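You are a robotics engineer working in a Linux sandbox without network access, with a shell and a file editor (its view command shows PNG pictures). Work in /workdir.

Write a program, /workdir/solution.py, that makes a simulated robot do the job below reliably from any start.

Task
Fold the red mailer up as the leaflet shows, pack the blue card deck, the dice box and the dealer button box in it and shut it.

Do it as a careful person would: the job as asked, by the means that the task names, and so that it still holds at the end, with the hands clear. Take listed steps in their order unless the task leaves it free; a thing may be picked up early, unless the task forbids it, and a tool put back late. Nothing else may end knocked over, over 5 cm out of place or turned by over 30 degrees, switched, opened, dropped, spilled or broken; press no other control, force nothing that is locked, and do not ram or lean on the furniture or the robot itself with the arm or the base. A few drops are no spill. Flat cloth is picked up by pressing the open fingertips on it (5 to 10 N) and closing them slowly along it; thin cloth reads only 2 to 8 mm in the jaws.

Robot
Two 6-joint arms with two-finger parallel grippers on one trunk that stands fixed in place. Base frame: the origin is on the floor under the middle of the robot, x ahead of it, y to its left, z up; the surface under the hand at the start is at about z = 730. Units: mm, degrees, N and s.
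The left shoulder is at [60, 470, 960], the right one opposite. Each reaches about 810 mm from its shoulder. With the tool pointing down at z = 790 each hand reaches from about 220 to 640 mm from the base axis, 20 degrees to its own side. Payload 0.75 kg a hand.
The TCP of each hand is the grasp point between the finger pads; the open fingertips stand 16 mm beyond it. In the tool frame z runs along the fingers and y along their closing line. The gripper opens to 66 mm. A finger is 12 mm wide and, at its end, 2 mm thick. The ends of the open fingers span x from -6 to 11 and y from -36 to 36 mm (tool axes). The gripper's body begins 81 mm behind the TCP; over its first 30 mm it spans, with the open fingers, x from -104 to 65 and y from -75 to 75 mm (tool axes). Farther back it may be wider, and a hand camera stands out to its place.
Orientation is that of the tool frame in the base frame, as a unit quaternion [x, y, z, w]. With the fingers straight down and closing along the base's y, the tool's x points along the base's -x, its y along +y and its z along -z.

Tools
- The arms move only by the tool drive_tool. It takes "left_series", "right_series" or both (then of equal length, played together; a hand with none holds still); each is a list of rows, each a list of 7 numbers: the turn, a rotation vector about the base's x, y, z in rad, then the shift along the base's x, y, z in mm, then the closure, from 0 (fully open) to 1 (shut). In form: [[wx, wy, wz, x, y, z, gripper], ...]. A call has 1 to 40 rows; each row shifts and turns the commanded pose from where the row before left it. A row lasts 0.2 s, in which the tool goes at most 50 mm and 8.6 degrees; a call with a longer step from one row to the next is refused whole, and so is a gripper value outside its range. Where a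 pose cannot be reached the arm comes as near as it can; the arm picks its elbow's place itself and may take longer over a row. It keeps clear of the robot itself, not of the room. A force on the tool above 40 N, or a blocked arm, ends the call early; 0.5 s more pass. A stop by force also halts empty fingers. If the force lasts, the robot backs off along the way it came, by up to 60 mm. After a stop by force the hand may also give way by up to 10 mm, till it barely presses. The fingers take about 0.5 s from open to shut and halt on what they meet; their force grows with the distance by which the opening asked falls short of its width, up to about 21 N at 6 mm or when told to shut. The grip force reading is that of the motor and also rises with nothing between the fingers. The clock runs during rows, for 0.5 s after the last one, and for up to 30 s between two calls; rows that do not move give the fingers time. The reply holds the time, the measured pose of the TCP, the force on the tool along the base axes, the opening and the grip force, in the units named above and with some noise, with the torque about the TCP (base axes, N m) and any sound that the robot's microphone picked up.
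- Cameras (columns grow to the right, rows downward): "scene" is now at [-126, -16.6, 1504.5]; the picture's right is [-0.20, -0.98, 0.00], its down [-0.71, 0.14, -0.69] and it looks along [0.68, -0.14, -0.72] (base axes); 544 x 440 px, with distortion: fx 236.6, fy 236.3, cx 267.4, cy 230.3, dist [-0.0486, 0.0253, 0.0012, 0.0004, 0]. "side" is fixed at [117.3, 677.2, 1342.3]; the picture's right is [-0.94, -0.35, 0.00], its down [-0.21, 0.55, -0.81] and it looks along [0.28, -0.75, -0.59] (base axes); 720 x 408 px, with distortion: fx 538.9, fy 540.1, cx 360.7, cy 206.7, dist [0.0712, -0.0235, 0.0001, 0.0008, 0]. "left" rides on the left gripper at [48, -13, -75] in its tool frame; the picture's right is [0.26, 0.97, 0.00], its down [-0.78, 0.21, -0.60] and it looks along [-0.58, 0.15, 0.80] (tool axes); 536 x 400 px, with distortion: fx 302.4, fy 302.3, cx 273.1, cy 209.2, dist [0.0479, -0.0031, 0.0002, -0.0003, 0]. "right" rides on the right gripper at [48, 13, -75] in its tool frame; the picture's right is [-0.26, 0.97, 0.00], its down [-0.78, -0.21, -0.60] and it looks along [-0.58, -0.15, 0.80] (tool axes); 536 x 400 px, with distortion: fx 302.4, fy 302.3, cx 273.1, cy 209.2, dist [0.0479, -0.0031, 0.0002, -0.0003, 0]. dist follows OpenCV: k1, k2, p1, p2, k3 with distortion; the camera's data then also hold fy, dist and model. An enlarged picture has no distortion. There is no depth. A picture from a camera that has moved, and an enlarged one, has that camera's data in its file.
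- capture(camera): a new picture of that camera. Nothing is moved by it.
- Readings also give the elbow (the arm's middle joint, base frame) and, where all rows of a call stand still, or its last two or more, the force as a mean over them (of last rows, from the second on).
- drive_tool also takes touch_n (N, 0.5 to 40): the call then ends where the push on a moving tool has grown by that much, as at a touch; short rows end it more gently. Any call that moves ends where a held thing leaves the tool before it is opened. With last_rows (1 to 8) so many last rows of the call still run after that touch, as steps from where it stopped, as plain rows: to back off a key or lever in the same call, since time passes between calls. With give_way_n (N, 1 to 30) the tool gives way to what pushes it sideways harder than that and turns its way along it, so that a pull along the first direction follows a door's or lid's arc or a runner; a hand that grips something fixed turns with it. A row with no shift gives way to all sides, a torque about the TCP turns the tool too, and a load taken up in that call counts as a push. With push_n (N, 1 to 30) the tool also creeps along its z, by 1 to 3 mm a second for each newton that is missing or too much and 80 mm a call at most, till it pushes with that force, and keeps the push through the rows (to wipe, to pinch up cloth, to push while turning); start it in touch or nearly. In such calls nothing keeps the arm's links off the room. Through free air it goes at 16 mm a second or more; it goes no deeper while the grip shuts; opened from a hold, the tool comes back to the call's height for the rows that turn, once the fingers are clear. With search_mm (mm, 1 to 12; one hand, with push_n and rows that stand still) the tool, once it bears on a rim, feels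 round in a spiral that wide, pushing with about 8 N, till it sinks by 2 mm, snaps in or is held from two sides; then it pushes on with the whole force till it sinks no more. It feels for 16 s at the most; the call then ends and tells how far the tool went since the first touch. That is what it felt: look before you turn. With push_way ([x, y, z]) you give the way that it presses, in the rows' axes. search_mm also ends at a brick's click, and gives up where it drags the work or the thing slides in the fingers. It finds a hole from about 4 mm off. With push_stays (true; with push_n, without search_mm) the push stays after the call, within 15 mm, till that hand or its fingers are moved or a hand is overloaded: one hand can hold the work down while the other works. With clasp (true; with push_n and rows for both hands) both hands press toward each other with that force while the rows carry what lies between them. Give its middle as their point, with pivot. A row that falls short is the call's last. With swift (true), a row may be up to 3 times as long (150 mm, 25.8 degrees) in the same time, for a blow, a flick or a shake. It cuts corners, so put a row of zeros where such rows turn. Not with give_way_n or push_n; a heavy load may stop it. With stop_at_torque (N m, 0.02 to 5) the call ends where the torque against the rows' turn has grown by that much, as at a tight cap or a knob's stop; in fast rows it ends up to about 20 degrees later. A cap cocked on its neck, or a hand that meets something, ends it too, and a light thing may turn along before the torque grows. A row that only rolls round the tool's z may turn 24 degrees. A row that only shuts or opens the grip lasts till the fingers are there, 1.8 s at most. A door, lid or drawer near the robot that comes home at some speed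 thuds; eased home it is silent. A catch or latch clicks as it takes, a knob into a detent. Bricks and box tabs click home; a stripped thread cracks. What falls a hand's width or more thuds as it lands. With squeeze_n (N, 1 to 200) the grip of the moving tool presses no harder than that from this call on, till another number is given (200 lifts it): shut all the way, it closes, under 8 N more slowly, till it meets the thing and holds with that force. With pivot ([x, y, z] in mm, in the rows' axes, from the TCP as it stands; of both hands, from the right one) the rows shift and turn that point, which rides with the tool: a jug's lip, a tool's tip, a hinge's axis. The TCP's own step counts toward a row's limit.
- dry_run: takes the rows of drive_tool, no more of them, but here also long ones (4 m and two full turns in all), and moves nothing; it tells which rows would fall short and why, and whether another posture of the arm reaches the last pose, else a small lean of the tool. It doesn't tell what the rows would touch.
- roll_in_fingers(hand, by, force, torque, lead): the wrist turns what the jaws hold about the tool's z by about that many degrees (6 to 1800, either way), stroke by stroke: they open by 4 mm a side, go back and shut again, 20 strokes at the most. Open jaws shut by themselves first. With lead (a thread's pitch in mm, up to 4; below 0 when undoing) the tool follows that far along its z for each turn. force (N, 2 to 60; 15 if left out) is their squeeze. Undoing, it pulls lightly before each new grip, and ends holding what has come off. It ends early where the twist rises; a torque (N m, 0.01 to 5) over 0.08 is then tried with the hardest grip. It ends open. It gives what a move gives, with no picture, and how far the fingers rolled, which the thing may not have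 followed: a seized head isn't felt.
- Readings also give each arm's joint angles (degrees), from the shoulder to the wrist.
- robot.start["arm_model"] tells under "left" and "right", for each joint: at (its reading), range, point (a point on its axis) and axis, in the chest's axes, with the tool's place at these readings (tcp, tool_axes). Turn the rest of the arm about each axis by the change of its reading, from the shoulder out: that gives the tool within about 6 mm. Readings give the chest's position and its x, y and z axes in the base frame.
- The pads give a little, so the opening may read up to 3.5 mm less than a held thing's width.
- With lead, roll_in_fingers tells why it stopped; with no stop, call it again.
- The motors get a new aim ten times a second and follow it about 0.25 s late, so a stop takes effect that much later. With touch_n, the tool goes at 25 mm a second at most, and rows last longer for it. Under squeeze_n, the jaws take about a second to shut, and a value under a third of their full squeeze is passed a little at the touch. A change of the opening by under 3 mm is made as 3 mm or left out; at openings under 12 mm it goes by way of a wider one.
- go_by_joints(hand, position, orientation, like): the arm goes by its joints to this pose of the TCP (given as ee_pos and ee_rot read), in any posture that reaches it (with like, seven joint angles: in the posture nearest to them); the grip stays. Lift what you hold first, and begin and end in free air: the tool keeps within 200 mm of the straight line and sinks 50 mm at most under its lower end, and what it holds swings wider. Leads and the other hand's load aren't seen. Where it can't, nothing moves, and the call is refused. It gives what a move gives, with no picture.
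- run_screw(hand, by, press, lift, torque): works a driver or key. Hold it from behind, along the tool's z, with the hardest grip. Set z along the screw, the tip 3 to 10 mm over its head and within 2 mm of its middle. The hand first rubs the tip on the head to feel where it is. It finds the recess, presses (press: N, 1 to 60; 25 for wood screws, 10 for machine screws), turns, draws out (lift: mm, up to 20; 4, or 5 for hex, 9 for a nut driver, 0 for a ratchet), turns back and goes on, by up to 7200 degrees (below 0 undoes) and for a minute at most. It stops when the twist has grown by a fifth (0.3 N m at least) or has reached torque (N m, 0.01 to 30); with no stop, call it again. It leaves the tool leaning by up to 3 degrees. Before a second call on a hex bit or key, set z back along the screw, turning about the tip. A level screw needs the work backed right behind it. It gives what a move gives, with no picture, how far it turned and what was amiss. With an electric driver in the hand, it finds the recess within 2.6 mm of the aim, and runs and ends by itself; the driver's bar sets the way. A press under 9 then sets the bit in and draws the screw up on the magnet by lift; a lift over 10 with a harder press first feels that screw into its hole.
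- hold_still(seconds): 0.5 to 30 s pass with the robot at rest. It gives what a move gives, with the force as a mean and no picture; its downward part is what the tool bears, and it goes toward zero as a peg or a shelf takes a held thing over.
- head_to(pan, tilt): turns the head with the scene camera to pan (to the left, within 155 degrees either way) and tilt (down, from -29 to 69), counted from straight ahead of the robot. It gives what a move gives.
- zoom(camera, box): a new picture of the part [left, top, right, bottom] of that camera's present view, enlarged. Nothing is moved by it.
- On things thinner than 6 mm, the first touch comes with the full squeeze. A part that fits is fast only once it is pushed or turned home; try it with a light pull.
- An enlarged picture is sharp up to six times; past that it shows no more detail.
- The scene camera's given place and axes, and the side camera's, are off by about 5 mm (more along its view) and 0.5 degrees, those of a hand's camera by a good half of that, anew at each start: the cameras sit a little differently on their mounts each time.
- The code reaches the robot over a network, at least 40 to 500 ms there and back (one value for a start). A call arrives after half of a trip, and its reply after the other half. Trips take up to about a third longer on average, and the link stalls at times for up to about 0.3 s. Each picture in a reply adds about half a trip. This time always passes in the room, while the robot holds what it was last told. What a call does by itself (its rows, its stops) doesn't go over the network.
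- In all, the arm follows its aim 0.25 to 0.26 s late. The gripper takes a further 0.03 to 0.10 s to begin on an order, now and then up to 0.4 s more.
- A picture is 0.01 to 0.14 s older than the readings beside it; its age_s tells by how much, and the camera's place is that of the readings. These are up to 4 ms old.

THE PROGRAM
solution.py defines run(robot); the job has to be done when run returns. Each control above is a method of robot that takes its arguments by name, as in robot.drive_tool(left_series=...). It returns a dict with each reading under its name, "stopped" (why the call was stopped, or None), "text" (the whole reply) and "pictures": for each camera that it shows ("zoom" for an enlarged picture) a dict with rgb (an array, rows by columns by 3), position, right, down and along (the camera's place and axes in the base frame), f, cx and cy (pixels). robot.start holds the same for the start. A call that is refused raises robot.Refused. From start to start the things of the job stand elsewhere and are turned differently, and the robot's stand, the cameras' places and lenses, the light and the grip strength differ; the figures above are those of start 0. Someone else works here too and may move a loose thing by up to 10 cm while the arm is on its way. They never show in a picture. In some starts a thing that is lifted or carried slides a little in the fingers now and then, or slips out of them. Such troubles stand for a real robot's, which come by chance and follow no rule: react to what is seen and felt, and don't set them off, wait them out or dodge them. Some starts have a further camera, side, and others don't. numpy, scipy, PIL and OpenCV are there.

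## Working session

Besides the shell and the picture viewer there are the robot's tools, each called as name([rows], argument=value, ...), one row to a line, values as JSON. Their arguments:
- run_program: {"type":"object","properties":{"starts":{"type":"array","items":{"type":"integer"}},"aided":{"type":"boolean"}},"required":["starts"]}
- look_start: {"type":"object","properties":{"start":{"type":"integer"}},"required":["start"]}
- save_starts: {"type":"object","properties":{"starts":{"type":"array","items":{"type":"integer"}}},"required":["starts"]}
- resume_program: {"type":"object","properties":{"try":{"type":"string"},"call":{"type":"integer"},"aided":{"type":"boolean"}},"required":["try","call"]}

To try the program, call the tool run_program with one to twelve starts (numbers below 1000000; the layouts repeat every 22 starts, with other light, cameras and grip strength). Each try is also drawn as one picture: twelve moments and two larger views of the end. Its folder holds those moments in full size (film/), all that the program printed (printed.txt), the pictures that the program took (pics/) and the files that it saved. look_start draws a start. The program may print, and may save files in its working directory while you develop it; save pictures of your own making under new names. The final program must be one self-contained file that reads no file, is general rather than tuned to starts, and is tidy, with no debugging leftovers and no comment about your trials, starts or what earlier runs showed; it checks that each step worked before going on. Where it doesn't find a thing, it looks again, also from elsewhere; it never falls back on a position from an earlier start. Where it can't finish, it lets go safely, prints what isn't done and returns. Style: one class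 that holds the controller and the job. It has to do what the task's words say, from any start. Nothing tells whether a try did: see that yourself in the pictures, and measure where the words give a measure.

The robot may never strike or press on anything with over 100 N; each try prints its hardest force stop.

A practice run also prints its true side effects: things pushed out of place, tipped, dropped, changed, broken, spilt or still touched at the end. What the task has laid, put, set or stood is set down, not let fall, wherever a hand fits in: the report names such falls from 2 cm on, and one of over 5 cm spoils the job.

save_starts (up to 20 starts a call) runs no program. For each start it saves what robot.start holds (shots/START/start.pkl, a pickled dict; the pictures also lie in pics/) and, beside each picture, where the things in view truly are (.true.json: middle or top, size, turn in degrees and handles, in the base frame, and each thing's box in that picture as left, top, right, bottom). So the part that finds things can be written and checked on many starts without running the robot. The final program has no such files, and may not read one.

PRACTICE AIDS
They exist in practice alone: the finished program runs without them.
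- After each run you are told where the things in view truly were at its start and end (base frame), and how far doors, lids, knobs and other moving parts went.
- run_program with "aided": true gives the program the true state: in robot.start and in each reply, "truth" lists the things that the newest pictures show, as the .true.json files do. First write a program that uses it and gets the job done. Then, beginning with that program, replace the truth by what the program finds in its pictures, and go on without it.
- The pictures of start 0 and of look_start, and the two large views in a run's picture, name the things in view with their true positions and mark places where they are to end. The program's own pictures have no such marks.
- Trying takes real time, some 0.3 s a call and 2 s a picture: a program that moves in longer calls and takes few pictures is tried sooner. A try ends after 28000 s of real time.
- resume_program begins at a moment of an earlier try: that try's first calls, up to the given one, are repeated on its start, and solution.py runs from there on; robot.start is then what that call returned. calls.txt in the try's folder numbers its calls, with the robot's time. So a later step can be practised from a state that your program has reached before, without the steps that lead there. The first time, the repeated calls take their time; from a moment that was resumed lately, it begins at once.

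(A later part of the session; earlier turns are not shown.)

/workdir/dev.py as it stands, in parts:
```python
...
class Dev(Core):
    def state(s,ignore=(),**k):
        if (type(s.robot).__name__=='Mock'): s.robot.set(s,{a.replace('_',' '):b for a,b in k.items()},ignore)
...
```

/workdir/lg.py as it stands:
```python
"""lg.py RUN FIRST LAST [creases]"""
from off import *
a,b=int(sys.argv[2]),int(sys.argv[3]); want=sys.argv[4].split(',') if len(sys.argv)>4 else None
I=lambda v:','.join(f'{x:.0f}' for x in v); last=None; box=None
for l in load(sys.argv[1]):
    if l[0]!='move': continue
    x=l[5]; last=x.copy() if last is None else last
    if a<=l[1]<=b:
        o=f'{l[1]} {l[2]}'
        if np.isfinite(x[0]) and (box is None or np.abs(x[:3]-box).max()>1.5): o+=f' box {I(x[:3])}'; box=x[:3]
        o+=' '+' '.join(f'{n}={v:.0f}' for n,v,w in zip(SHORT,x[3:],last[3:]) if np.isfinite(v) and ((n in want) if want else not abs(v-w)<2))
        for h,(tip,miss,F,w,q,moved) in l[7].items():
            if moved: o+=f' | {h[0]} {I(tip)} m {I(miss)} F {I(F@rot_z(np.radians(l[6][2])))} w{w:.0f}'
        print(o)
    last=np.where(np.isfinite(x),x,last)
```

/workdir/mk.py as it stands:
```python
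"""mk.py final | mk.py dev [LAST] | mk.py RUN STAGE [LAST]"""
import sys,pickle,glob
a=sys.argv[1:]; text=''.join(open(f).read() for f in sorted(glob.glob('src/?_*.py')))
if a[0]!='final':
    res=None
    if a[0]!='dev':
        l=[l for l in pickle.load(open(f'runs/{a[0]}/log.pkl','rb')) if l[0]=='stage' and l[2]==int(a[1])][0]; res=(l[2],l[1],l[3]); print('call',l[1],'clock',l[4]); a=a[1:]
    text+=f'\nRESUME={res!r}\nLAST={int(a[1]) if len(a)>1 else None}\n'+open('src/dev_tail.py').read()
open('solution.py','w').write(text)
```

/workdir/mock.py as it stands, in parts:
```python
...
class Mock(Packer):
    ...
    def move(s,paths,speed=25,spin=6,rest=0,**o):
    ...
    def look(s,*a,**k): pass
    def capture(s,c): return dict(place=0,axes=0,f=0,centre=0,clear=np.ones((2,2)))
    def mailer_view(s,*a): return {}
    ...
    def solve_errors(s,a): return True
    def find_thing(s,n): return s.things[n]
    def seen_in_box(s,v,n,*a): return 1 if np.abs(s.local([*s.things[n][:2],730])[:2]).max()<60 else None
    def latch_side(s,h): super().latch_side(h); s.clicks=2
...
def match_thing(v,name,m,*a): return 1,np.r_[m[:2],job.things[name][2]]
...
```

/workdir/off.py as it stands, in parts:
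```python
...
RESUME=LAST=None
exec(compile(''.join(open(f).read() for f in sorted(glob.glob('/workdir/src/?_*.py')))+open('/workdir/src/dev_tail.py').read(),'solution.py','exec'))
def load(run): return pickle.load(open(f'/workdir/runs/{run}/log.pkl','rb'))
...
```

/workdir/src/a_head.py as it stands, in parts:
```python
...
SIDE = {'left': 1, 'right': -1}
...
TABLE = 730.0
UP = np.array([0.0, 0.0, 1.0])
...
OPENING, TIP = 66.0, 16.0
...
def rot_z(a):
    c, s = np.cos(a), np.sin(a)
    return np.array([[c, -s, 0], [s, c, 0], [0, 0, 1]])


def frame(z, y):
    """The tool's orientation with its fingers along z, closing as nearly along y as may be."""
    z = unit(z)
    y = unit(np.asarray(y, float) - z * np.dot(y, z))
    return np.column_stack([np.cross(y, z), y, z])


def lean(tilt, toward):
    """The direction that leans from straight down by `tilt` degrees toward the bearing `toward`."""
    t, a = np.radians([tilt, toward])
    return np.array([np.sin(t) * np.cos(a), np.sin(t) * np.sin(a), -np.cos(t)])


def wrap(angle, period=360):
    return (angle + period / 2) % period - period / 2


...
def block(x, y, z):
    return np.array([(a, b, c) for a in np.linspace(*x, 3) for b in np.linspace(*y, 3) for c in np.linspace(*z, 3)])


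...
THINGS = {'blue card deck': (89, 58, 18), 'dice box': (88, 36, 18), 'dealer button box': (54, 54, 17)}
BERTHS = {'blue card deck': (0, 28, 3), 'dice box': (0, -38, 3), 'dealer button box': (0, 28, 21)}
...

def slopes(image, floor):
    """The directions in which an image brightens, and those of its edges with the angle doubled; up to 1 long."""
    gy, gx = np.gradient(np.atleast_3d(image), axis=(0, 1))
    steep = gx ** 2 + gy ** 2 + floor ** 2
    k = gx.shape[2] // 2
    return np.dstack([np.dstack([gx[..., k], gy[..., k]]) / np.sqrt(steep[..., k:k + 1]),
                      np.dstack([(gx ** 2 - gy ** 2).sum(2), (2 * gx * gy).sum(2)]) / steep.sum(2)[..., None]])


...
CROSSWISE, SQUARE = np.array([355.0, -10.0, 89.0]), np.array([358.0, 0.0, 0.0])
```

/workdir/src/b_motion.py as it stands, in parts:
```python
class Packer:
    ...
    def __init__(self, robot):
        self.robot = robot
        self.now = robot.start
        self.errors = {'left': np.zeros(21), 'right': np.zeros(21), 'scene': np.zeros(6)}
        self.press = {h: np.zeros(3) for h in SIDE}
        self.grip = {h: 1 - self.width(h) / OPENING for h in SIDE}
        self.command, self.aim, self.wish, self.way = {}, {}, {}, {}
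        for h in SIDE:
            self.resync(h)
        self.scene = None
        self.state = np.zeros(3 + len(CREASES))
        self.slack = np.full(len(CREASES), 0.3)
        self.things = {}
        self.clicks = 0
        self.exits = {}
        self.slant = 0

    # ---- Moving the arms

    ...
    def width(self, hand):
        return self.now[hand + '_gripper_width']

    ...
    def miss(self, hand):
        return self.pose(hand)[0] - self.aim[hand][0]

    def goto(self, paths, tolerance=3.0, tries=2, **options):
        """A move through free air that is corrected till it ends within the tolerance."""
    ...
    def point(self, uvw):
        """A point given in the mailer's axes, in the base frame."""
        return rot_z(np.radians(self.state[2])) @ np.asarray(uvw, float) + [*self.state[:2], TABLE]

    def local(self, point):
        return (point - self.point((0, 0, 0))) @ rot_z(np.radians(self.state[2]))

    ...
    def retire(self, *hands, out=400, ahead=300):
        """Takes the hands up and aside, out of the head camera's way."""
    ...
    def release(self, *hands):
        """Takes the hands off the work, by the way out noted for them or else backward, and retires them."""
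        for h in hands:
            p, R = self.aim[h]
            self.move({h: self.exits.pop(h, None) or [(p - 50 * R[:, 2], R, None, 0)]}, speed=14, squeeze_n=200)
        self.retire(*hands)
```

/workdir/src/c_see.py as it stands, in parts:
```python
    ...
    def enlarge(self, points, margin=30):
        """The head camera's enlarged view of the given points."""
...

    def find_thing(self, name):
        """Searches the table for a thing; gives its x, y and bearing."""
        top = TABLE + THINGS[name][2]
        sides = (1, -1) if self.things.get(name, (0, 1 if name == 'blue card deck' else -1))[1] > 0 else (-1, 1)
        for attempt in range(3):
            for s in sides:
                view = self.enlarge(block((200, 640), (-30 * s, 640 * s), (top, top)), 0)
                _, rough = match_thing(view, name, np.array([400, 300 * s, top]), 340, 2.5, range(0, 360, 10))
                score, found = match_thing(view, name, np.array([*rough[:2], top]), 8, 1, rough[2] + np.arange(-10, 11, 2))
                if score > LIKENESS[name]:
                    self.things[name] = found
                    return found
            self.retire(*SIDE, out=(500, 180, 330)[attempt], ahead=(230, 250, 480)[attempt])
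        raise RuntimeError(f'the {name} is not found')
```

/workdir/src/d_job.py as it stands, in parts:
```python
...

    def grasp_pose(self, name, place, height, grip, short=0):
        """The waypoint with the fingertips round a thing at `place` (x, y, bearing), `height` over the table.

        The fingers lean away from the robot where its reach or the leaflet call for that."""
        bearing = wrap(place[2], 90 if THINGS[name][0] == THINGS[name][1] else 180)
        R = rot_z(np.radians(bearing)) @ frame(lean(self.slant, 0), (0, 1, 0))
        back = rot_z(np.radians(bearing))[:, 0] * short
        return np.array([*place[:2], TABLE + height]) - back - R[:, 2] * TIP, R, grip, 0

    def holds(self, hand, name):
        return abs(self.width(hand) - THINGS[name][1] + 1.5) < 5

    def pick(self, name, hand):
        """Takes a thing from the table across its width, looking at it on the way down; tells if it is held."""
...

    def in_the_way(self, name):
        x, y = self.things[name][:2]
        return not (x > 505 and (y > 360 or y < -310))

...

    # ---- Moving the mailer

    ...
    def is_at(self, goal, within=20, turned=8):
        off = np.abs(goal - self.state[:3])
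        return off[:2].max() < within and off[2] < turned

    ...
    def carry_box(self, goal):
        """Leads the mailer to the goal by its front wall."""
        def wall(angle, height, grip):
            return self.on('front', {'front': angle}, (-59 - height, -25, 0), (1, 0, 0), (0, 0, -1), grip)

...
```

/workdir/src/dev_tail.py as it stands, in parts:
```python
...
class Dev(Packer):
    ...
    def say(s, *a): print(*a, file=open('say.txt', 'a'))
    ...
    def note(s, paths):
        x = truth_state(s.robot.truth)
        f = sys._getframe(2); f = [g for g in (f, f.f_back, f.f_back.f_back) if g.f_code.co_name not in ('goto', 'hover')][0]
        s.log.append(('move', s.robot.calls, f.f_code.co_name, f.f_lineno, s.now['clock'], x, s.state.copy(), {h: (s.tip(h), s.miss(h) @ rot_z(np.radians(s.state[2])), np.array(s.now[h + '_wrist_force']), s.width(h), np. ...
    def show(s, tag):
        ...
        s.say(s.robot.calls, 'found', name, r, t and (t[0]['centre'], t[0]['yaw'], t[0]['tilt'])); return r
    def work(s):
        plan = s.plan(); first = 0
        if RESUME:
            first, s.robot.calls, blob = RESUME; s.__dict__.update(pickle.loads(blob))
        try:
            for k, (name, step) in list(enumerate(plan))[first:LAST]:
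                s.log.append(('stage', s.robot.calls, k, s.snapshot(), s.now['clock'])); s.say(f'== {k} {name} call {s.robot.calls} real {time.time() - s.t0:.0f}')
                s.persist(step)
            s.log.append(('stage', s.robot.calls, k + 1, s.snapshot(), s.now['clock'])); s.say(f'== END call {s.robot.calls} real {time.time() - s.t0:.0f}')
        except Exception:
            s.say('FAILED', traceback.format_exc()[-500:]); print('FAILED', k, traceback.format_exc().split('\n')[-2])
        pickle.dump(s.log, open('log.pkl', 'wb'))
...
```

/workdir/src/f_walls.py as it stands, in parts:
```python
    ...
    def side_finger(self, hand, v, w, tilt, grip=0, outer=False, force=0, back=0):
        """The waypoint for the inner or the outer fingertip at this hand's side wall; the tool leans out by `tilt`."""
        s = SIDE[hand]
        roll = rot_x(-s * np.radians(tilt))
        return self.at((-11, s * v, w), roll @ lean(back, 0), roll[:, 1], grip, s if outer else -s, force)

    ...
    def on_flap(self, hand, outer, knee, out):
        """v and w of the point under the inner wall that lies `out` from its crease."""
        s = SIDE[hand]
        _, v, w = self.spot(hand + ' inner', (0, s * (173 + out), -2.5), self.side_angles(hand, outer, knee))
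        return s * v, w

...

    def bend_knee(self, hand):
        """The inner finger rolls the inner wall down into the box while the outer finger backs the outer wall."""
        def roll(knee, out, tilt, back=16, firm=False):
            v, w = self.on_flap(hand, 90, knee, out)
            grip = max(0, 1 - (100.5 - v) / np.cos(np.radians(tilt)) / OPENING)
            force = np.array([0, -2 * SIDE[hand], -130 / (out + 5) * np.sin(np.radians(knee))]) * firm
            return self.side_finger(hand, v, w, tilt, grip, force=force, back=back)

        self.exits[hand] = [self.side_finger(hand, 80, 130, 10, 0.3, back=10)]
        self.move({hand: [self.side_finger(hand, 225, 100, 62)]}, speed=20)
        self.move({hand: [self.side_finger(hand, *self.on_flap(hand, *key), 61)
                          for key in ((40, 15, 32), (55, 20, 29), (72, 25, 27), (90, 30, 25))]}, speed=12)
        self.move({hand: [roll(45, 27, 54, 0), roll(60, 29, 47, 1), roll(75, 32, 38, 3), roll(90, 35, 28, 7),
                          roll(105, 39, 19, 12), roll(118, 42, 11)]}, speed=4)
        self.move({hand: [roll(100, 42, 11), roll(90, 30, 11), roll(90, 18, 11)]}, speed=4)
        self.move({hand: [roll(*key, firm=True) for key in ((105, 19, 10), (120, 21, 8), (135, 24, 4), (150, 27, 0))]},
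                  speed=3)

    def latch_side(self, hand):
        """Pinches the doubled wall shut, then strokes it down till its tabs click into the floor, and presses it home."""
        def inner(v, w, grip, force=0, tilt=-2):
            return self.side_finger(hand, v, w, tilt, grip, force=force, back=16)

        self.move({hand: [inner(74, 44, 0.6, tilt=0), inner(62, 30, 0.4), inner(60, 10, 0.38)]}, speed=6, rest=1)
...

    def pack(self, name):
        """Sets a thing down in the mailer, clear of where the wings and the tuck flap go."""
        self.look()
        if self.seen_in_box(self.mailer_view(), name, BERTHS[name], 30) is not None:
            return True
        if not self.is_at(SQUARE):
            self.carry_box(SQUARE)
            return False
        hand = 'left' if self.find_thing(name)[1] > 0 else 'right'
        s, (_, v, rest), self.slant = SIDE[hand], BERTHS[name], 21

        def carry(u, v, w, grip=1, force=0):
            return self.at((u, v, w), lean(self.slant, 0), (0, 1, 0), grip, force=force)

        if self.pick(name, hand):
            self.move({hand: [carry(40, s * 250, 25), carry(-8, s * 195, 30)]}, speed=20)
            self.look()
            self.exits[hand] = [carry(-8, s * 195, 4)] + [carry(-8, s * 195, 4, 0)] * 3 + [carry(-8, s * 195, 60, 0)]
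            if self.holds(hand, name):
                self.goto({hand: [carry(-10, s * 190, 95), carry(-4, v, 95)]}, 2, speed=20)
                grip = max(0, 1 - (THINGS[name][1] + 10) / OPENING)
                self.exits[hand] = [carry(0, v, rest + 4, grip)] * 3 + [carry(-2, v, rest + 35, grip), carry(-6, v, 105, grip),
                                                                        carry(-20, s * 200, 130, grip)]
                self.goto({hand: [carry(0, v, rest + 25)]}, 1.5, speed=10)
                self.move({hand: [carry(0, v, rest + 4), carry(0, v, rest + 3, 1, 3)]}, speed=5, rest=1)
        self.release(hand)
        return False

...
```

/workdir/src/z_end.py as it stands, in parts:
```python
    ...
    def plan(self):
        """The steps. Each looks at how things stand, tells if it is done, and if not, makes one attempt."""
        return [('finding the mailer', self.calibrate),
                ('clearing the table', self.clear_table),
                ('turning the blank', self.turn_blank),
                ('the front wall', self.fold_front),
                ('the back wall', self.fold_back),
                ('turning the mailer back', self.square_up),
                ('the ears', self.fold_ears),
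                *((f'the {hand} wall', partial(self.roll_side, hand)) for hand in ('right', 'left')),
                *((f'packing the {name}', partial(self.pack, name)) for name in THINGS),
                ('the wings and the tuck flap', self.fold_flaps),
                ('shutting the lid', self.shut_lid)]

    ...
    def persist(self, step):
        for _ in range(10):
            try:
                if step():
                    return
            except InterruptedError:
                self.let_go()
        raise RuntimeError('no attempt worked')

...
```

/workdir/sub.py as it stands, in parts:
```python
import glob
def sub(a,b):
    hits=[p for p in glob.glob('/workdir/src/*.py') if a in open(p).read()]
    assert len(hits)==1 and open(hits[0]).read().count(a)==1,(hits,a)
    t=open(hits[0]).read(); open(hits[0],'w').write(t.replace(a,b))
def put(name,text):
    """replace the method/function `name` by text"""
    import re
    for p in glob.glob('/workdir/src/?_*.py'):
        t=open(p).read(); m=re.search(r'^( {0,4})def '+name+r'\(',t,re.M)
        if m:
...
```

```bash
cd /workdir && python - <<'E'
from sub import *
put('find_thing','''
    def find_thing(self, name):
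        """Searches the table for a thing; gives its x, y and bearing."""
        top = TABLE + THINGS[name][2]
        sides = (1, -1) if self.things.get(name, (0, 1 if name == 'blue card deck' else -1))[1] > 0 else (-1, 1)
        for out, ahead in ((500, 230), (180, 250), (330, 480), (400, 300)):
            for s in sides:
                view = self.enlarge(block((200, 660), (-30 * s, 640 * s), (top, top)), 0)
                place = match_thing(view, name, np.array([400, 300 * s, top]), 340)
                if place is not None:
                    self.things[name] = place
                    return place
            self.retire(*SIDE, out=out, ahead=ahead)
        raise RuntimeError(f'the {name} is not found')
''')
put('grasp_pose','''
    def grasp_bearing(self, name, place):
        """Of the ways to take a thing across its width, the one with the least turn that leaves the fingers room."""
        def cost(bearing):
            tips = place[:2] + np.outer((34, -34), rot_z(np.radians(bearing))[:2, 1])
            gaps = [(np.abs((tips - at[:2]) @ rot_z(np.radians(at[2]))[:2, :2]) - np.divide(THINGS[other][:2], 2)).max(1)
                    for other, at in self.things.items() if other != name]
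            return abs(bearing) + 20 * max(0, 12 - np.min(gaps))

        return min(wrap(place[2] + np.array([0, symmetry(name)]), 180), key=cost)

    def grasp_pose(self, place, height, grip, short=0, force=0):
        """The waypoint with the fingertips round a thing at `place` (x, y, bearing), `height` over the table.

        The fingers lean along the thing where the arm's reach or the lid call for that."""
        M = rot_z(np.radians(place[2]))
        R = M @ frame(lean(self.slant, 0), (0, 1, 0))
        return np.array([*place[:2], TABLE + height]) - M[:, 0] * short - R[:, 2] * TIP, R, grip, force
''')
put('holds','''
    def holds(self, hand, name):
        return -5 < self.width(hand) - THINGS[name][1] < 2
''')
put('pick','''
    def grasp(self, name, hand, place, rest, wide):
        """From just over a thing that lies `rest` above the table, grips and lifts it; tells if it is held."""
        def over(height, grip):
            return self.grasp_pose(place, rest + height, grip)

        self.goto({hand: [over(27, wide)]}, 1.5, speed=8)
        self.move({hand: [over(4, wide)]}, speed=6)
        if self.miss(hand)[2] > 6:
            return False
        self.exits[hand] = [over(4, 1)] + [over(4, wide)] * 3 + [over(45, wide)]
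        self.move({hand: [over(4, 1)]}, rest=3)
        self.move({hand: [over(20, 1)]}, speed=8)
        return self.holds(hand, name)

    def pick(self, name, hand):
        """Takes a thing from the table, looking at it on the way down; tells if it is held."""
        wide = max(0, 1 - (THINGS[name][1] + 22) / OPENING)
        place = np.r_[self.things[name][:2], self.grasp_bearing(name, self.things[name])]
        for height, span, tolerance in ((105, 25, 5), (42, 10, 2)):
            self.goto({hand: [self.grasp_pose(place, height, wide, height * np.radians(self.slant + 14))]}, tolerance)
            seen = match_thing(self.capture(hand), name, np.r_[place[:2], TABLE + THINGS[name][2]], span)
            if seen is None:
                return False
            off = np.r_[seen[:2] - place[:2], wrap(seen[2] - place[2], symmetry(name))]
            if np.abs(off).max() > span:
                return False
            place = place + off
        return self.grasp(name, hand, place, 0, wide)

    def carry(self, name, hand, path, tolerance=6, speed=20):
        """Moves a held thing; if it has slipped out, the attempt ends."""
        self.goto({hand: path}, tolerance, speed=speed)
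        if not self.holds(hand, name):
            self.exits[hand] = [(self.aim[hand][0] + 20 * UP, self.aim[hand][1], None, 0)]
            raise InterruptedError
''')
import re
t=open('src/d_job.py').read()
a=t.index('    def in_the_way'); b=t.index('    # ---- Moving the mailer')
t=t[:a]+'''    def set_aside(self, name):
        """Sets a thing down out of the way of the folding."""
        for other in THINGS:
            if other == name or other not in self.things:
                self.find_thing(other)
        x, y, _ = self.things[name]
        if x > 505 and not -310 < y < 360:
            return True
        hand = 'left' if y > 0 else 'right'
        self.slant = np.interp(np.hypot(x - 60, abs(y) - 470), [430, 520], [0, 16])
        if self.pick(name, hand):
            others = [place[:2] for other, place in self.things.items() if other != name]
            slots = [np.array([540, SIDE[hand] * y, 0]) for y in range(400 if hand == 'left' else 345, 580, 20)]
            slot = max(slots, key=lambda slot: min(100, *(np.linalg.norm(slot[:2] - other) for other in others)))
            p, R = self.aim[hand]
            self.exits[hand] = [self.grasp_pose(slot, *step) for step in ((36, 1), (4, 1), (4, 0), (4, 0), (4, 0), (45, 0))]
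            self.carry(name, hand, [(p + 16 * UP, R, 1, 0), self.exits[hand][0]])
            self.move({hand: [self.grasp_pose(slot, 4, 1)]}, speed=6, rest=1)
            del self.exits[hand][:2]
        self.release(hand)
        return False

'''+t[b:]
open('src/d_job.py','w').write(t)
sub("""                ('clearing the table', self.clear_table),
""","""                *((f'setting the {name} aside', partial(self.set_aside, name)) for name in THINGS),
""")
sub("def slopes(image, floor):",'''def symmetry(name):
    return 90 if THINGS[name][0] == THINGS[name][1] else 180


def slopes(image, floor):''')
put('seen_in_box','''
    def seen_in_box(self, name):
        """How far a thing in the mailer lies from its berth: along u, along v and in degrees; None if it isn't seen there."""
        top = BERTHS[name][2] + THINGS[name][2]
        place = match_thing(self.mailer_view(), name, self.point((0, 0, top)), 65)
        if place is not None:
            u, v, _ = self.local(np.r_[place[:2], 0])
            if abs(u) < 50 and abs(v) < 80:
                return np.array([u - BERTHS[name][0], v - BERTHS[name][1], wrap(place[2] - self.state[2], symmetry(name))])

    def berth_pose(self, u, v, w, grip=1, force=0):
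        return self.at((u, v, w), lean(self.slant, 0), (0, 1, 0), grip, force=force)

    def lay_in(self, name, hand, ahead):
        """From over its berth, sets down a held thing that is gripped `ahead` of its middle."""
        (u, v, rest), wide = np.add(BERTHS[name], (ahead, 0, 0)), max(0, 1 - (THINGS[name][1] + 10) / OPENING)
        self.exits[hand] = [self.berth_pose(u, v, rest + 4, grip) for grip in (1, wide, wide, wide)]
        self.exits[hand] += [self.berth_pose(*place, wide) for place in
                             ((u - 2, v, rest + 35), (-6, v, 105), (-20, SIDE[hand] * 200, 130))]
        self.carry(name, hand, [self.berth_pose(u, v, rest + 25)], 1.5, 10)
        self.move({hand: [self.berth_pose(u, v, rest + 4), self.berth_pose(u, v, rest + 3, 1, 3)]}, speed=5, rest=1)

    def bring_in(self, name):
        """Picks a thing up, lifts it over the side wall, and looks how it sits in the fingers before setting it down."""
        hand = 'left' if self.find_thing(name)[1] > 0 else 'right'
        s, v = SIDE[hand], BERTHS[name][1]
        if self.pick(name, hand):
            self.exits[hand] = [self.berth_pose(-8, s * 195, *step) for step in ((95, 1), (4, 1), (4, 0), (4, 0), (4, 0), (60, 0))]
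            p, R = self.aim[hand]
            self.carry(name, hand, [(p + 12 * UP, R, 1, 0), self.berth_pose(40, s * 250, 32), self.berth_pose(-8, s * 195, 32)])
            self.look()
            self.carry(name, hand, [self.berth_pose(-10, s * 190, 95)])
            self.carry(name, hand, [self.berth_pose(-4, v, 95)], 2)
            tip = self.point(self.tip(hand))
            seen = match_thing(self.capture(hand), name, tip + UP * (THINGS[name][2] - 4), 20)
            ahead = 0 if seen is None else np.clip(self.tip(hand)[0] - self.local(np.r_[seen[:2], 0])[0], -8, 15)
            self.carry(name, hand, [self.berth_pose(ahead - 4, v, 95)], 3)
            self.lay_in(name, hand, ahead)
        self.release(hand)

    def shift_in_box(self, name, off):
        """Takes up a thing that lies off its berth and sets it down anew."""
        hand, (u, v, rest) = 'left' if BERTHS[name][1] > 0 else 'right', np.add(BERTHS[name], (*off[:2], 0))
        place, wide = np.r_[self.point((0, v, 0))[:2], self.state[2] + off[2]], max(0, 1 - (THINGS[name][1] + 12) / OPENING)
        self.goto({hand: [self.berth_pose(-20, SIDE[hand] * 200, 130, wide), self.berth_pose(-6, v, 105, wide)]})
        self.exits[hand] = [self.berth_pose(-6, v, 105, wide)]
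        if self.grasp(name, hand, place, rest, wide):
            self.lay_in(name, hand, np.clip(-u, -8, 15))
        else:
            self.exits[hand].append(self.berth_pose(-6, v, 105, wide))
        self.release(hand)
''')
put('pack','''
    def pack(self, name):
        """Sets a thing down in the mailer, clear of where the wings and the tuck flap go."""
        self.look()
        self.slant, off = 21, self.seen_in_box(name)
        if off is not None:
            reach = np.abs(rot_z(np.radians(off[2]))[:2, :2]) @ THINGS[name][:2] / 2
            if reach[0] - off[0] < 51 and abs(off[1]) < 12 or self.attempt > 5:
                return True
        if not self.is_at(SQUARE):
            self.carry_box(SQUARE)
        elif off is None:
            self.bring_in(name)
        else:
            self.shift_in_box(name, off)
        return False
''')
sub("        for _ in range(10):\n            try:","        for self.attempt in range(10):\n            try:")
sub("        self.slant = 0\n","        self.slant = 0\n        self.attempt = 0\n")
put('bend_knee','''
    def bend_knee(self, hand):
        """The inner finger rolls the inner wall down into the box while the outer finger backs the outer wall."""
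        def roll(knee, out, tilt, back=16, room=0, firm=False):
            v, w = self.on_flap(hand, 90, knee, out)
            grip = max(0, 1 - (100.5 + room - v) / np.cos(np.radians(tilt)) / OPENING)
            force = np.array([0, -2 * SIDE[hand], -130 / (out + 5) * np.sin(np.radians(knee))]) * firm
            return self.side_finger(hand, v, w, tilt, grip, force=force, back=back)

        self.exits[hand] = [self.side_finger(hand, 80, 130, 10, 0.3, back=10)]
        self.move({hand: [self.side_finger(hand, 225, 100, 62)]}, speed=20)
        self.move({hand: [self.side_finger(hand, *self.on_flap(hand, *key), 61)
                          for key in ((40, 15, 32), (55, 20, 29), (72, 25, 27), (90, 30, 25))]}, speed=12)
        self.move({hand: [roll(45, 27, 54, 0), roll(60, 29, 47, 1), roll(75, 32, 38, 3), roll(90, 35, 28, 7),
                          roll(105, 39, 19, 12), roll(118, 42, 11)]}, speed=4)
        for room in (4, 8, 6):
            self.move({hand: [roll(100, 42, 11), roll(90, 30, 11, room=room), roll(90, 18, 11, room=room)]}, speed=4)
            self.move({hand: [roll(knee, out, tilt, room=room * part, firm=True) for knee, out, tilt, part in
                              ((105, 19, 10, 1), (120, 21, 8, 1), (135, 24, 4, 0.5), (150, 27, 0, 0))]}, speed=3)
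            if self.miss(hand)[2] < 13:
                return
        raise InterruptedError
''')
# dev: log the things with each move
t=open('src/dev_tail.py').read()
t=t.replace("h in paths) for h in SIDE}))","h in paths) for h in SIDE}, {t['name']: (s.local(np.array(t['centre'])), t['yaw'], t['tilt']) for t in s.robot.truth or [] if t['name'] in THINGS}))")
t=t.replace("    def work(s):","""    def seen_in_box(s, name):
        r = super().seen_in_box(name); t = [t for t in s.robot.truth or [] if t['name'] == name]
        s.say(s.robot.calls, 'in box', name, r, t and (s.local(np.array(t[0]['centre'])), t[0]['yaw'], t[0]['tilt'])); return r
    def lay_in(s, name, hand, ahead):
        s.say(s.robot.calls, 'ahead', round(float(ahead), 1)); return super().lay_in(name, hand, ahead)
    def work(s):""")
open('src/dev_tail.py','w').write(t)
t=open('lg.py').read()
t=t.replace("        print(o)","        if len(l)>8 and len(sys.argv)>5: o+=''.join(f' [{n[:4]} {I(p)} y{y:.0f} t{t}]' for n,(p,y,t) in l[8].items() if n.startswith(sys.argv[5]))\n        print(o)")
open('lg.py','w').write(t)
E
cat mock.py
```

```text
"""Offline run of the plan with an ideal robot: reports joint margins and clearances. mock.py START [FIRST LAST [x y heading]]"""
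import sys,pickle,glob,json,numpy as np,cv2
from scipy.spatial import cKDTree
exec(compile(''.join(open(f).read() for f in sorted(glob.glob('/workdir/src/?_*.py'))),'solution.py','exec'))
np.set_printoptions(precision=0,suppress=True,linewidth=200)
def loft(secs,step=5):
    out=[]
    for a,b in zip(secs[:-1],secs[1:]):
        a,b=np.array(a,float),np.array(b,float)
        for t in np.linspace(0,1,int(abs(b[0]-a[0])/step)+2):
            z,x0,x1,y0,y1=a+(b-a)*t; xs=np.linspace(x0,x1,int((x1-x0)/step)+2); ys=np.linspace(y0,y1,int((y1-y0)/step)+2)
            out+=[(x,y,z) for x in xs for y in ys if t in(0,1) or x in(x0,x1) or y in(y0,y1)]
    return np.array(out)
FING=loft([(16,-5,7,0,2),(-42,-27,27,0,24),(-78,-22,22,0,24)],4)
PARTS={'rail':loft([(-78,-26,26,-75,75),(-97,-26,26,-75,75)],6),'d405':loft([(-88,-104,-62,-21,21),(-125,-100,-55,-21,21)],6),'wrist':loft([(-97,-55,22,-25,25),(-150,-30,22,-25,25),(-225,-25,25,-30,30)],8)}
CAM=loft([(-72,44,65,4,26),(-95,44,65,4,26)],6); PARTS['cam']=CAM
def cloud(g,h):
    o=33*(1-g); return dict(PARTS,cam=CAM*[1,-SIDE[h],1],fP=FING+[0,o,0],fM=FING*[1,-1,1]-[0,o,0])
MAPS={}
for n,(_,_,_,o) in PANELS.items():
    m=np.ones((700,700),'u1'); cv2.fillPoly(m,[np.round(np.array(o)[:,::-1]+350).astype('i4')],0); MAPS[n]=cv2.distanceTransform(m,cv2.DIST_L2,5)
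LIM=np.array([[-175,175],[-104,70],[2,178],[-175,175],[-105,126],[-175,175]])
class Rob:
    class Refused(Exception): pass
    def head_to(s,**k): pass
class Mock(Packer):
    def __init__(s,start):
        r=Rob(); r.start=pickle.load(open(f'/workdir/shots/{start}/start.pkl','rb')); super().__init__(r); s.now=dict(r.start,text='',stopped=None)
        T={t['name']:t for f in glob.glob(f'/workdir/shots/{start}/pics/*.true.json') for t in json.load(open(f))['things']}
        s.state[:3]=*T['red mailer']['centre'][:2],wrap(T['red mailer']['yaw']+90)
        s.things={n:np.array([*T[n]['centre'][:2],T[n]['yaw']+90*('deck' in n)]) for n in THINGS}; s.q={h:s.joints(h) for h in SIDE}; s.held=None; s.quiet=False; s.rowsum=0
    def note(s,k,v,lim):
        if v<lim: s.acc[k]=min(s.acc.get(k,1e9),v)
    def move(s,paths,speed=25,spin=6,rest=0,**o):
        steps={h:s.steps(h,p,speed,spin) for h,p in paths.items()}; s.acc={}; n=max(map(len,steps.values())); s.rowsum+=n+rest+4
        turns,shifts=placed_panels(s.state)
        for i in range(n):
            for h,st in steps.items():
                p,R,g,f=st[min(i,len(st)-1)]; s.aim[h]=p,R; s.grip[h]=g; s.press[h]=f
                q=inverse(h,p,R); d=np.degrees(q); s.note(h[0]+':jump',-np.abs(np.degrees(q-s.q[h])).max(),-25); s.q[h]=s.wish[h]=q
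                s.note(h[0]+':q5',abs(d[4]),20); s.note(h[0]+':bend',d[2]-11.3,30)
                for j in range(6): s.note(f'{h[0]}:lim{j+1}',min(d[j]-LIM[j,0],LIM[j,1]-d[j]),6)
                s.now[h+'_joint angles']=list(np.insert(d,2,0)); s.now[h+'_gripper_width']=max(3,66*(1-g))
            W={h:{k:P@s.aim[h][1].T+s.aim[h][0] for k,P in cloud(s.grip[h],h).items()} for h in SIDE}
            if np.linalg.norm(s.aim['left'][0]-s.aim['right'][0])<330:
                s.note('hands',cKDTree(np.vstack(list(W['left'].values()))[::2]).query(np.vstack(list(W['right'].values()))[::3],distance_upper_bound=50)[0].min(),18)
            for h in steps:
                for k,P in W[h].items():
                    if k!='cam': s.note(f'{h[0]}:{k}-plate',np.hypot(np.maximum(P[:,0]-180,0),np.maximum(P[:,2]-835,0)).min(),10)
                    s.note(f'{h[0]}:{k}-leaflet',(625+(P[:,2]-730)*.25-P[:,0]+np.maximum(np.abs(P[:,1]+50)-300,0)).min(),10)
                    s.note(f'{h[0]}:{k}-table',P[:,2].min()-730,8 if k in PARTS else -4)
                    if P[:,2].min()<1000:
                        for name,R,p in zip(PANELS,turns,shifts):
                            if k not in PARTS and (not FINGERS or abs(R[2,2]-1)<1e-3 and p[2]<733): continue
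                            X=(P-p)@R; ij=np.clip(np.round(X[:,:2]+350).astype(int),0,699)
                            s.note(f'{h[0]}:{k}-{name}',np.hypot(MAPS[name][ij[:,0],ij[:,1]],X[:,2]).min()-1.5,6)
        f=sys._getframe(1); f=[g for g in (f,f.f_back,f.f_back.f_back) if g.f_code.co_name not in ("goto","hover")][0]
        if s.acc and not s.quiet: print(f'  {f.f_code.co_name}:{f.f_lineno}',' '.join(h[0]+str(np.degrees(s.q[h]).round().astype(int).tolist()).replace(' ','') for h in steps),' '.join(f'{k}={v:.0f}' for k,v in s.acc.items()))
        if s.held and s.grip[s.held[0]]>.9: p,R=s.aim[s.held[0]]; s.things[s.held[1]]=np.r_[(p+R[:,2]*16)[:2],np.degrees(np.arctan2(R[1,1],R[0,1]))-90]
        else: s.held=None
        return True
    def learn(s,h): pass
    def look(s,*a,**k): pass
    def capture(s,c): return dict(place=0,axes=0,f=0,centre=0,clear=np.ones((2,2)))
    def mailer_view(s,*a): return {}
    def find_blank(s): return 0
    def sighting(s,v): s.n=getattr(s,'n',-1)+1; return [{'camera':(['scene']+['left']*7+['right']*7)[s.n]}]
    def solve_errors(s,a): return True
    def find_thing(s,n): return s.things[n]
    def seen_in_box(s,v,n,*a): return 1 if np.abs(s.local([*s.things[n][:2],730])[:2]).max()<60 else None
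    def latch_side(s,h): super().latch_side(h); s.clicks=2
    def holds(s,h,n): s.held=h,n; return True
def fit_mailer(v,state,*a): return state,0,0,100,1
def match_thing(v,name,m,*a): return 1,np.r_[m[:2],job.things[name][2]]
FINGERS='-f' in sys.argv
if __name__=='__main__':
    a=[float(x) for x in sys.argv[1:] if x!='-f']; job=Mock(int(a[0])); first,last=(int(a[1]),int(a[2])) if len(a)>1 else (0,99)
    for k,(name,step) in list(enumerate(job.plan()))[:last]:
        job.quiet=k<first
        if k==first and len(a)>3: job.state[:3]=a[3:6]
        if not job.quiet: print('==',k,name,job.state[:3],'t',job.rowsum//5)
        job.persist(step)
    print('== end',job.state[:3],'t',job.rowsum//5)
```

```bash
cd /workdir && python - <<'E'
t=open('mock.py').read()
t=t.replace("    def seen_in_box(s,v,n,*a): return 1 if","    def seen_in_box(s,n): return np.zeros(3) if")
t=t.replace("def match_thing(v,name,m,*a): return 1,np.r_[m[:2],job.things[name][2]]","def match_thing(v,name,m,*a): return np.r_[m[:2]-[AHEAD*(m[2]>800),0],job.things[name][2]]\nimport os; AHEAD=float(os.environ.get('AHEAD',0))")
open('mock.py','w').write(t)
E
python mock.py 6 1 4 | cut -c1-200; python mock.py 6 11 14 | cut -c1-200; AHEAD=12 python mock.py 6 11 12 | cut -c1-200
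```

```text
== 1 setting the blue card deck aside [ 277. -158.   30.] t 66
== 2 setting the dice box aside [ 277. -158.   30.] t 88
== 3 setting the dealer button box aside [ 277. -158.   30.] t 88
== end [ 277. -158.   30.] t 107
== 11 packing the blue card deck [358.   0.   0.] t 686
  grasp:847 l[10,35,106,-11,18,20] l:q5=18
  grasp:851 l[10,35,106,-11,18,20] l:q5=18
  grasp:852 l[10,33,106,-10,20,19] l:q5=19
  carry:872 l[52,24,121,-39,27,86] l:q5=19
== 12 packing the dice box [358.   0.   0.] t 717
== 13 packing the dealer button box [358.   0.   0.] t 756
  pick:860 r[4,26,114,-4,19,7] r:q5=19
  grasp:846 r[4,31,108,-4,20,7] r:q5=19
  grasp:847 r[4,35,108,-4,17,8] r:q5=17
  grasp:851 r[4,35,108,-4,17,8] r:q5=17
  grasp:852 r[4,32,108,-4,19,7] r:q5=18
  carry:872 r[52,24,121,-39,27,86] r:q5=17
== end [358.   0.   0.] t 788
== 11 packing the blue card deck [358.   0.   0.] t 686
  grasp:847 l[10,35,106,-11,18,20] l:q5=18
  grasp:851 l[10,35,106,-11,18,20] l:q5=18
  grasp:852 l[10,33,106,-10,20,19] l:q5=19
  carry:872 l[52,24,121,-39,27,86] l:q5=19
  carry:872 l[62,45,80,-25,48,78] l:d405-lid=5
  lay_in:1365 l[62,47,80,-26,46,80] l:d405-lid=1 l:cam-front=3
  release:616 l[53,8,120,-26,41,71] l:d405-lid=1 l:cam-front=4
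== end [358.   0.   0.] t 717
```

```bash
cd /workdir && python - <<'E'
from sub import *
sub("[0], -8, 15)\n            self.carry","[0], -8, 10)\n            self.carry")
sub("np.clip(-u, -8, 15)","np.clip(-u, -8, 10)")
E
python mk.py dev
```

```text
(no output)
```

run_program(starts=[2,6,7,8,9,10,11,12,13,14], aided=true)

```text
start 2: the program ran to its end; ended at 1181 s after 496 calls; force stops 2, the hardest at 40 N; side effects: none; picture: runs/058_start2/film.png
truly, at the start (base frame, mm): red mailer middle [296.0, -7.0, 731.0], turned -60.0 degrees; blue card deck middle [459.0, 239.0, 739.0], turned 41.0 degrees; red mailer inside top [299.0, -5.0, 733.0], turned -60.0 degrees; dice box middle [395.0, -288.0, 739.0], turned 5.0 degrees; dealer button box middle [574.0, -313.0, 738.0], turned 63.0 degrees; red mailer back wall middle [377.0, 39.0, 731.0], turned to -0.0 degrees (shut 90.0, open 0.0); red mailer left back ear middle [315.0, 144.0, 731.0], turned to 0.0 degrees (shut 90.0, open 0.0); red mailer lid middle [456.0, 84.0, 731.0], turned to -0.0 degrees (shut 90.0, open 0.0); red mailer left outer wall middle [230.0, 108.0, 731.0], turned to -0.0 degrees (shut 90.0, open 0.0); red mailer left lid wing middle [401.0, 182.0, 731.0], turned to 0.0 degrees (shut 90.0, open 0.0); red mailer left wall top middle [212.0, 141.0, 731.0], turned to 0.0 degrees (shut 90.0, open 0.0); red mailer right back ear middle [435.0, -67.0, 731.0], turned to 0.0 degrees (shut 90.0, open 0.0); red mailer front wall middle [215.0, -53.0, 731.0], turned to 0.0 degrees (shut 90.0, open 0.0); red mailer right lid wing middle [512.0, -13.0, 731.0], turned to 0.0 degrees (shut 90.0, open 0.0); red mailer right outer wall middle [361.0, -122.0,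 731.0], turned to -0.0 degrees (shut 90.0, open 0.0); red mailer left inner wall middle [194.0, 173.0, 731.0], turned to 0.0 degrees (shut 90.0, open 0.0)
truly, at the end (base frame, mm): red mailer middle [366.0, -1.0, 731.0], turned -93.0 degrees; blue card deck middle [540.0, 404.0, 739.0], turned 90.0 degrees; red mailer inside top [370.0, -2.0, 733.0], turned -93.0 degrees; dice box middle [546.0, -417.0, 739.0], turned 1.0 degrees; dealer button box middle [574.0, -313.0, 738.0], turned 63.0 degrees; red mailer left wall top middle [373.0, 143.0, 784.0], turned to 57.3 degrees (shut 90.0, open 0.0); red mailer left inner wall middle [372.0, 122.0, 814.0], turned to 23.2 degrees (shut 90.0, open 0.0); red mailer right lid wing middle [429.0, -117.0, 856.0], turned to 0.2 degrees (shut 90.0, open 0.0); red mailer left lid wing middle [441.0, 107.0, 856.0], turned to 0.1 degrees (shut 90.0, open 0.0); red mailer right wall top middle [361.0, -97.0, 800.0], turned to 87.0 degrees (shut 90.0, open 0.0); red mailer left outer wall middle [372.0, 120.0, 756.0], turned to 46.4 degrees (shut 90.0, open 0.0); red mailer right outer wall middle [361.0, -100.0, 766.0], turned to 89.6 degrees (shut 90.0, open 0.0); red mailer right front ear middle [328.0, -95.0, 764.0], turned to 89.5 degrees (shut 90.0, open 0.0); red mailer left front ear middle [338.0, 97.0, 764.0], turned to 86.0 degrees (shut 90.0, open 0.0); red mailer right inner wall middle [361.0, -93.0, 766.0], turned to 92.4 degrees (shut 90.0, open 0.0); red mailer right back ear middle [394.0, -98.0, 764.0], turned to 89.5 degrees (shut 90.0, open 0.0)
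truly, parts that move: red mailer back wall turns from 90 (shut) to 0 (open) degrees: -0 at the start, -0 to 142.6 on the way, 89.5 at the end; red mailer left back ear turns from 90 (shut) to 0 (open) degrees: 0 at the start, -15 to 157.2 on the way, 85.9 at the end; red mailer lid turns from 90 (shut) to 0 (open) degrees: -0 at the start, -29.7 to 11.9 on the way, -9.1 at the end; red mailer left outer wall turns from 90 (shut) to 0 (open) degrees: -0 at the start, -0.1 to 90.4 on the way, 46.4 at the end; red mailer left lid wing turns from 90 (shut) to 0 (open) degrees: 0 at the start, 0 to 0.2 on the way, 0.1 at the end; red mailer left wall top turns from 90 (shut) to 0 (open) degrees: 0 at the start, -1.5 to 99.1 on the way, 57.3 at the end; red mailer right back ear turns from 90 (shut) to 0 (open) degrees: 0 at the start, -15 to 161.7 on the way, 89.5 at the end; red mailer front wall turns from 90 (shut) to 0 (open) degrees: 0 at the start, 0 to 161.3 on the way, 89.6 at the end
FAILED 10 RuntimeError: no attempt worked

start 6: the program ran to its end; ended at 1210 s after 467 calls; force stops 0; side effects: none; picture: runs/058_start6/film.png
truly, at the start (base frame, mm): red mailer middle [277.0, -158.0, 731.0], turned -60.0 degrees; blue card deck middle [453.0, 101.0, 739.0], turned 60.0 degrees; red mailer inside top [280.0, -156.0, 733.0], turned -60.0 degrees; dice box middle [528.0, -331.0, 739.0], turned 83.0 degrees; dealer button box middle [400.0, -409.0, 738.0], turned 23.0 degrees; red mailer left back ear middle [295.0, -7.0, 731.0], turned to 0.0 degrees (shut 90.0, open 0.0); red mailer left outer wall middle [211.0, -44.0, 731.0], turned to -0.0 degrees (shut 90.0, open 0.0); red mailer left wall top middle [192.0, -11.0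, 731.0], turned to 0.0 degrees (shut 90.0, open 0.0); red mailer left lid wing middle [380.0, 32.0, 731.0], turned to 0.0 degrees (shut 90.0, open 0.0); red mailer back wall middle [358.0, -111.0, 731.0], turned to -0.0 degrees (shut 90.0, open 0.0); red mailer left inner wall middle [173.0, 20.0, 731.0], turned to 0.0 degrees (shut 90.0, open 0.0); red mailer right inner wall middle [381.0, -337.0, 731.0], turned to 0.0 degrees (shut 90.0, open 0.0); red mailer lid middle [437.0, -66.0, 731.0], turned to -0.0 degrees (shut 90.0, open 0.0); red mailer right wall top middle [362.0, -305.0, 731.0], turned to 0.0 degrees (shut 90.0, open 0.0); red mailer left front ear middle [137.0, -99.0, 731.0], turned to -0.0 degrees (shut 90.0, open 0.0); red mailer right outer wall middle [344.0, -273.0, 731.0], turned to -0.0 degrees (shut 90.0, open 0.0)
truly, at the end (base frame, mm): red mailer middle [392.0, -12.0, 731.0], turned -97.0 degrees; blue card deck middle [395.0, 18.0, 742.0], turned 83.0 degrees; red mailer inside top [396.0, -12.0, 733.0], turned -97.0 degrees; dice box middle [388.0, -50.0, 742.0], turned -6.0 degrees; dealer button box middle [393.0, 15.0, 759.0], turned -6.0 degrees; red mailer right wall top middle [380.0, -106.0, 800.0], turned to 84.3 degrees (shut 90.0, open 0.0); red mailer right outer wall middle [380.0, -110.0, 766.0], turned to 89.6 degrees (shut 90.0, open 0.0); red mailer right front ear middle [347.0, -102.0, 765.0], turned to 89.5 degrees (shut 90.0, open 0.0); red mailer right inner wall middle [381.0, -103.0, 767.0], turned to 95.1 degrees (shut 90.0, open 0.0); red mailer right back ear middle [412.0, -110.0, 764.0], turned to 89.5 degrees (shut 90.0, open 0.0); red mailer left wall top middle [404.0, 83.0, 799.0], turned to 93.0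 degrees (shut 90.0, open 0.0); red mailer right lid wing middle [383.0, -93.0, 773.0], turned to 103.2 degrees (shut 90.0, open 0.0); red mailer left front ear middle [371.0, 87.0, 765.0], turned to 89.5 degrees (shut 90.0, open 0.0); red mailer left outer wall middle [404.0, 86.0, 766.0], turned to 89.6 degrees (shut 90.0, open 0.0); red mailer left inner wall middle [403.0, 79.0, 766.0], turned to 86.4 degrees (shut 90.0, open 0.0); red mailer left lid wing middle [403.0, 73.0, 772.0], turned to 93.1 degrees (shut 90.0, open 0.0)
truly, parts that move: red mailer left back ear turns from 90 (shut) to 0 (open) degrees: 0 at the start, -17.2 to 151.9 on the way, 89.5 at the end; red mailer left outer wall turns from 90 (shut) to 0 (open) degrees: -0 at the start, -0 to 90.4 on the way, 89.6 at the end; red mailer left wall top turns from 90 (shut) to 0 (open) degrees: 0 at the start, -1.6 to 99.6 on the way, 93 at the end; red mailer left lid wing turns from 90 (shut) to 0 (open) degrees: 0 at the start, 0 to 172 on the way, 93.1 at the end; red mailer back wall turns from 90 (shut) to 0 (open) degrees: -0 at the start, -0 to 143.5 on the way, 91.1 at the end; red mailer left inner wall turns from 90 (shut) to 0 (open) degrees: 0 at the start, -0.1 to 111.1 on the way, 86.4 at the end; red mailer right inner wall turns from 90 (shut) to 0 (open) degrees: 0 at the start, -0.2 to 110.4 on the way, 95.1 at the end; red mailer lid turns from 90 (shut) to 0 (open) degrees: -0 at the start, -34 to 91.2 on the way, 91.2 at the end

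start 7: the program ran to its end; ended at 1199 s after 487 calls; force stops 0; side effects: none; picture: runs/058_start7/film.png
truly, at the start (base frame, mm): red mailer middle [352.0, 54.0, 731.0], turned -130.0 degrees; blue card deck middle [563.0, 269.0, 739.0], turned 141.0 degrees; red mailer inside top [355.0, 51.0, 733.0], turned -130.0 degrees; dice box middle [571.0, -299.0, 739.0], turned -64.0 degrees; dealer button box middle [320.0, -342.0, 738.0], turned 137.0 degrees; red mailer right lid wing middle [423.0, -150.0, 731.0], turned to 0.0 degrees (shut 90.0, open 0.0); red mailer right back ear middle [345.0, -98.0, 731.0], turned to 0.0 degrees (shut 90.0, open 0.0); red mailer front wall middle [280.0, 113.0, 731.0], turned to 0.0 degrees (shut 90.0, open 0.0); red mailer right front ear middle [204.0, 19.0, 731.0], turned to -0.0 degrees (shut 90.0, open 0.0); red mailer right outer wall middle [268.0, -48.0, 731.0], turned to -0.0 degrees (shut 90.0, open 0.0); red mailer right inner wall middle [220.0, -106.0, 731.0], turned to 0.0 degrees (shut 90.0, open 0.0); red mailer right wall top middle [244.0, -77.0, 731.0], turned to 0.0 degrees (shut 90.0, open 0.0); red mailer back wall middle [424.0, -6.0, 731.0], turned to -0.0 degrees (shut 90.0, open 0.0); red mailer left front ear middle [359.0, 206.0, 731.0], turned to -0.0 degrees (shut 90.0, open 0.0); red mailer left outer wall middle [436.0, 156.0, 731.0], turned to -0.0 degrees (shut 90.0, open 0.0); red mailer lid middle [494.0, -64.0, 731.0], turned to -0.0 degrees (shut 90.0, open 0.0)
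truly, at the end (base frame, mm): red mailer middle [371.0, -16.0, 731.0], turned -93.0 degrees; blue card deck middle [541.0, 397.0, 739.0], turned 89.0 degrees; red mailer inside top [375.0, -16.0, 733.0], turned -93.0 degrees; dice box middle [540.0, -348.0, 739.0], turned -1.0 degrees; dealer button box middle [535.0, -448.0, 738.0], turned -179.0 degrees; red mailer right lid wing middle [436.0, -133.0, 856.0], turned to 0.2 degrees (shut 90.0, open 0.0); red mailer left wall top middle [379.0, 123.0, 788.0], turned to 58.7 degrees (shut 90.0, open 0.0); red mailer right wall top middle [366.0, -111.0, 800.0], turned to 90.1 degrees (shut 90.0, open 0.0); red mailer left inner wall middle [378.0, 103.0, 818.0], turned to 15.3 degrees (shut 90.0, open 0.0); red mailer right outer wall middle [365.0, -115.0, 766.0], turned to 89.6 degrees (shut 90.0, open 0.0); red mailer right front ear middle [333.0, -109.0, 764.0], turned to 89.5 degrees (shut 90.0, open 0.0); red mailer right inner wall middle [366.0, -107.0, 766.0], turned to 89.2 degrees (shut 90.0, open 0.0); red mailer right back ear middle [399.0, -113.0, 765.0], turned to 89.5 degrees (shut 90.0, open 0.0); red mailer left outer wall middle [378.0, 103.0, 758.0], turned to 51.1 degrees (shut 90.0, open 0.0); red mailer left lid wing middle [449.0, 92.0, 856.0], turned to 0.2 degrees (shut 90.0, open 0.0); red mailer left front ear middle [344.0, 82.0, 764.0], turned to 86.5 degrees (shut 90.0, open 0.0)
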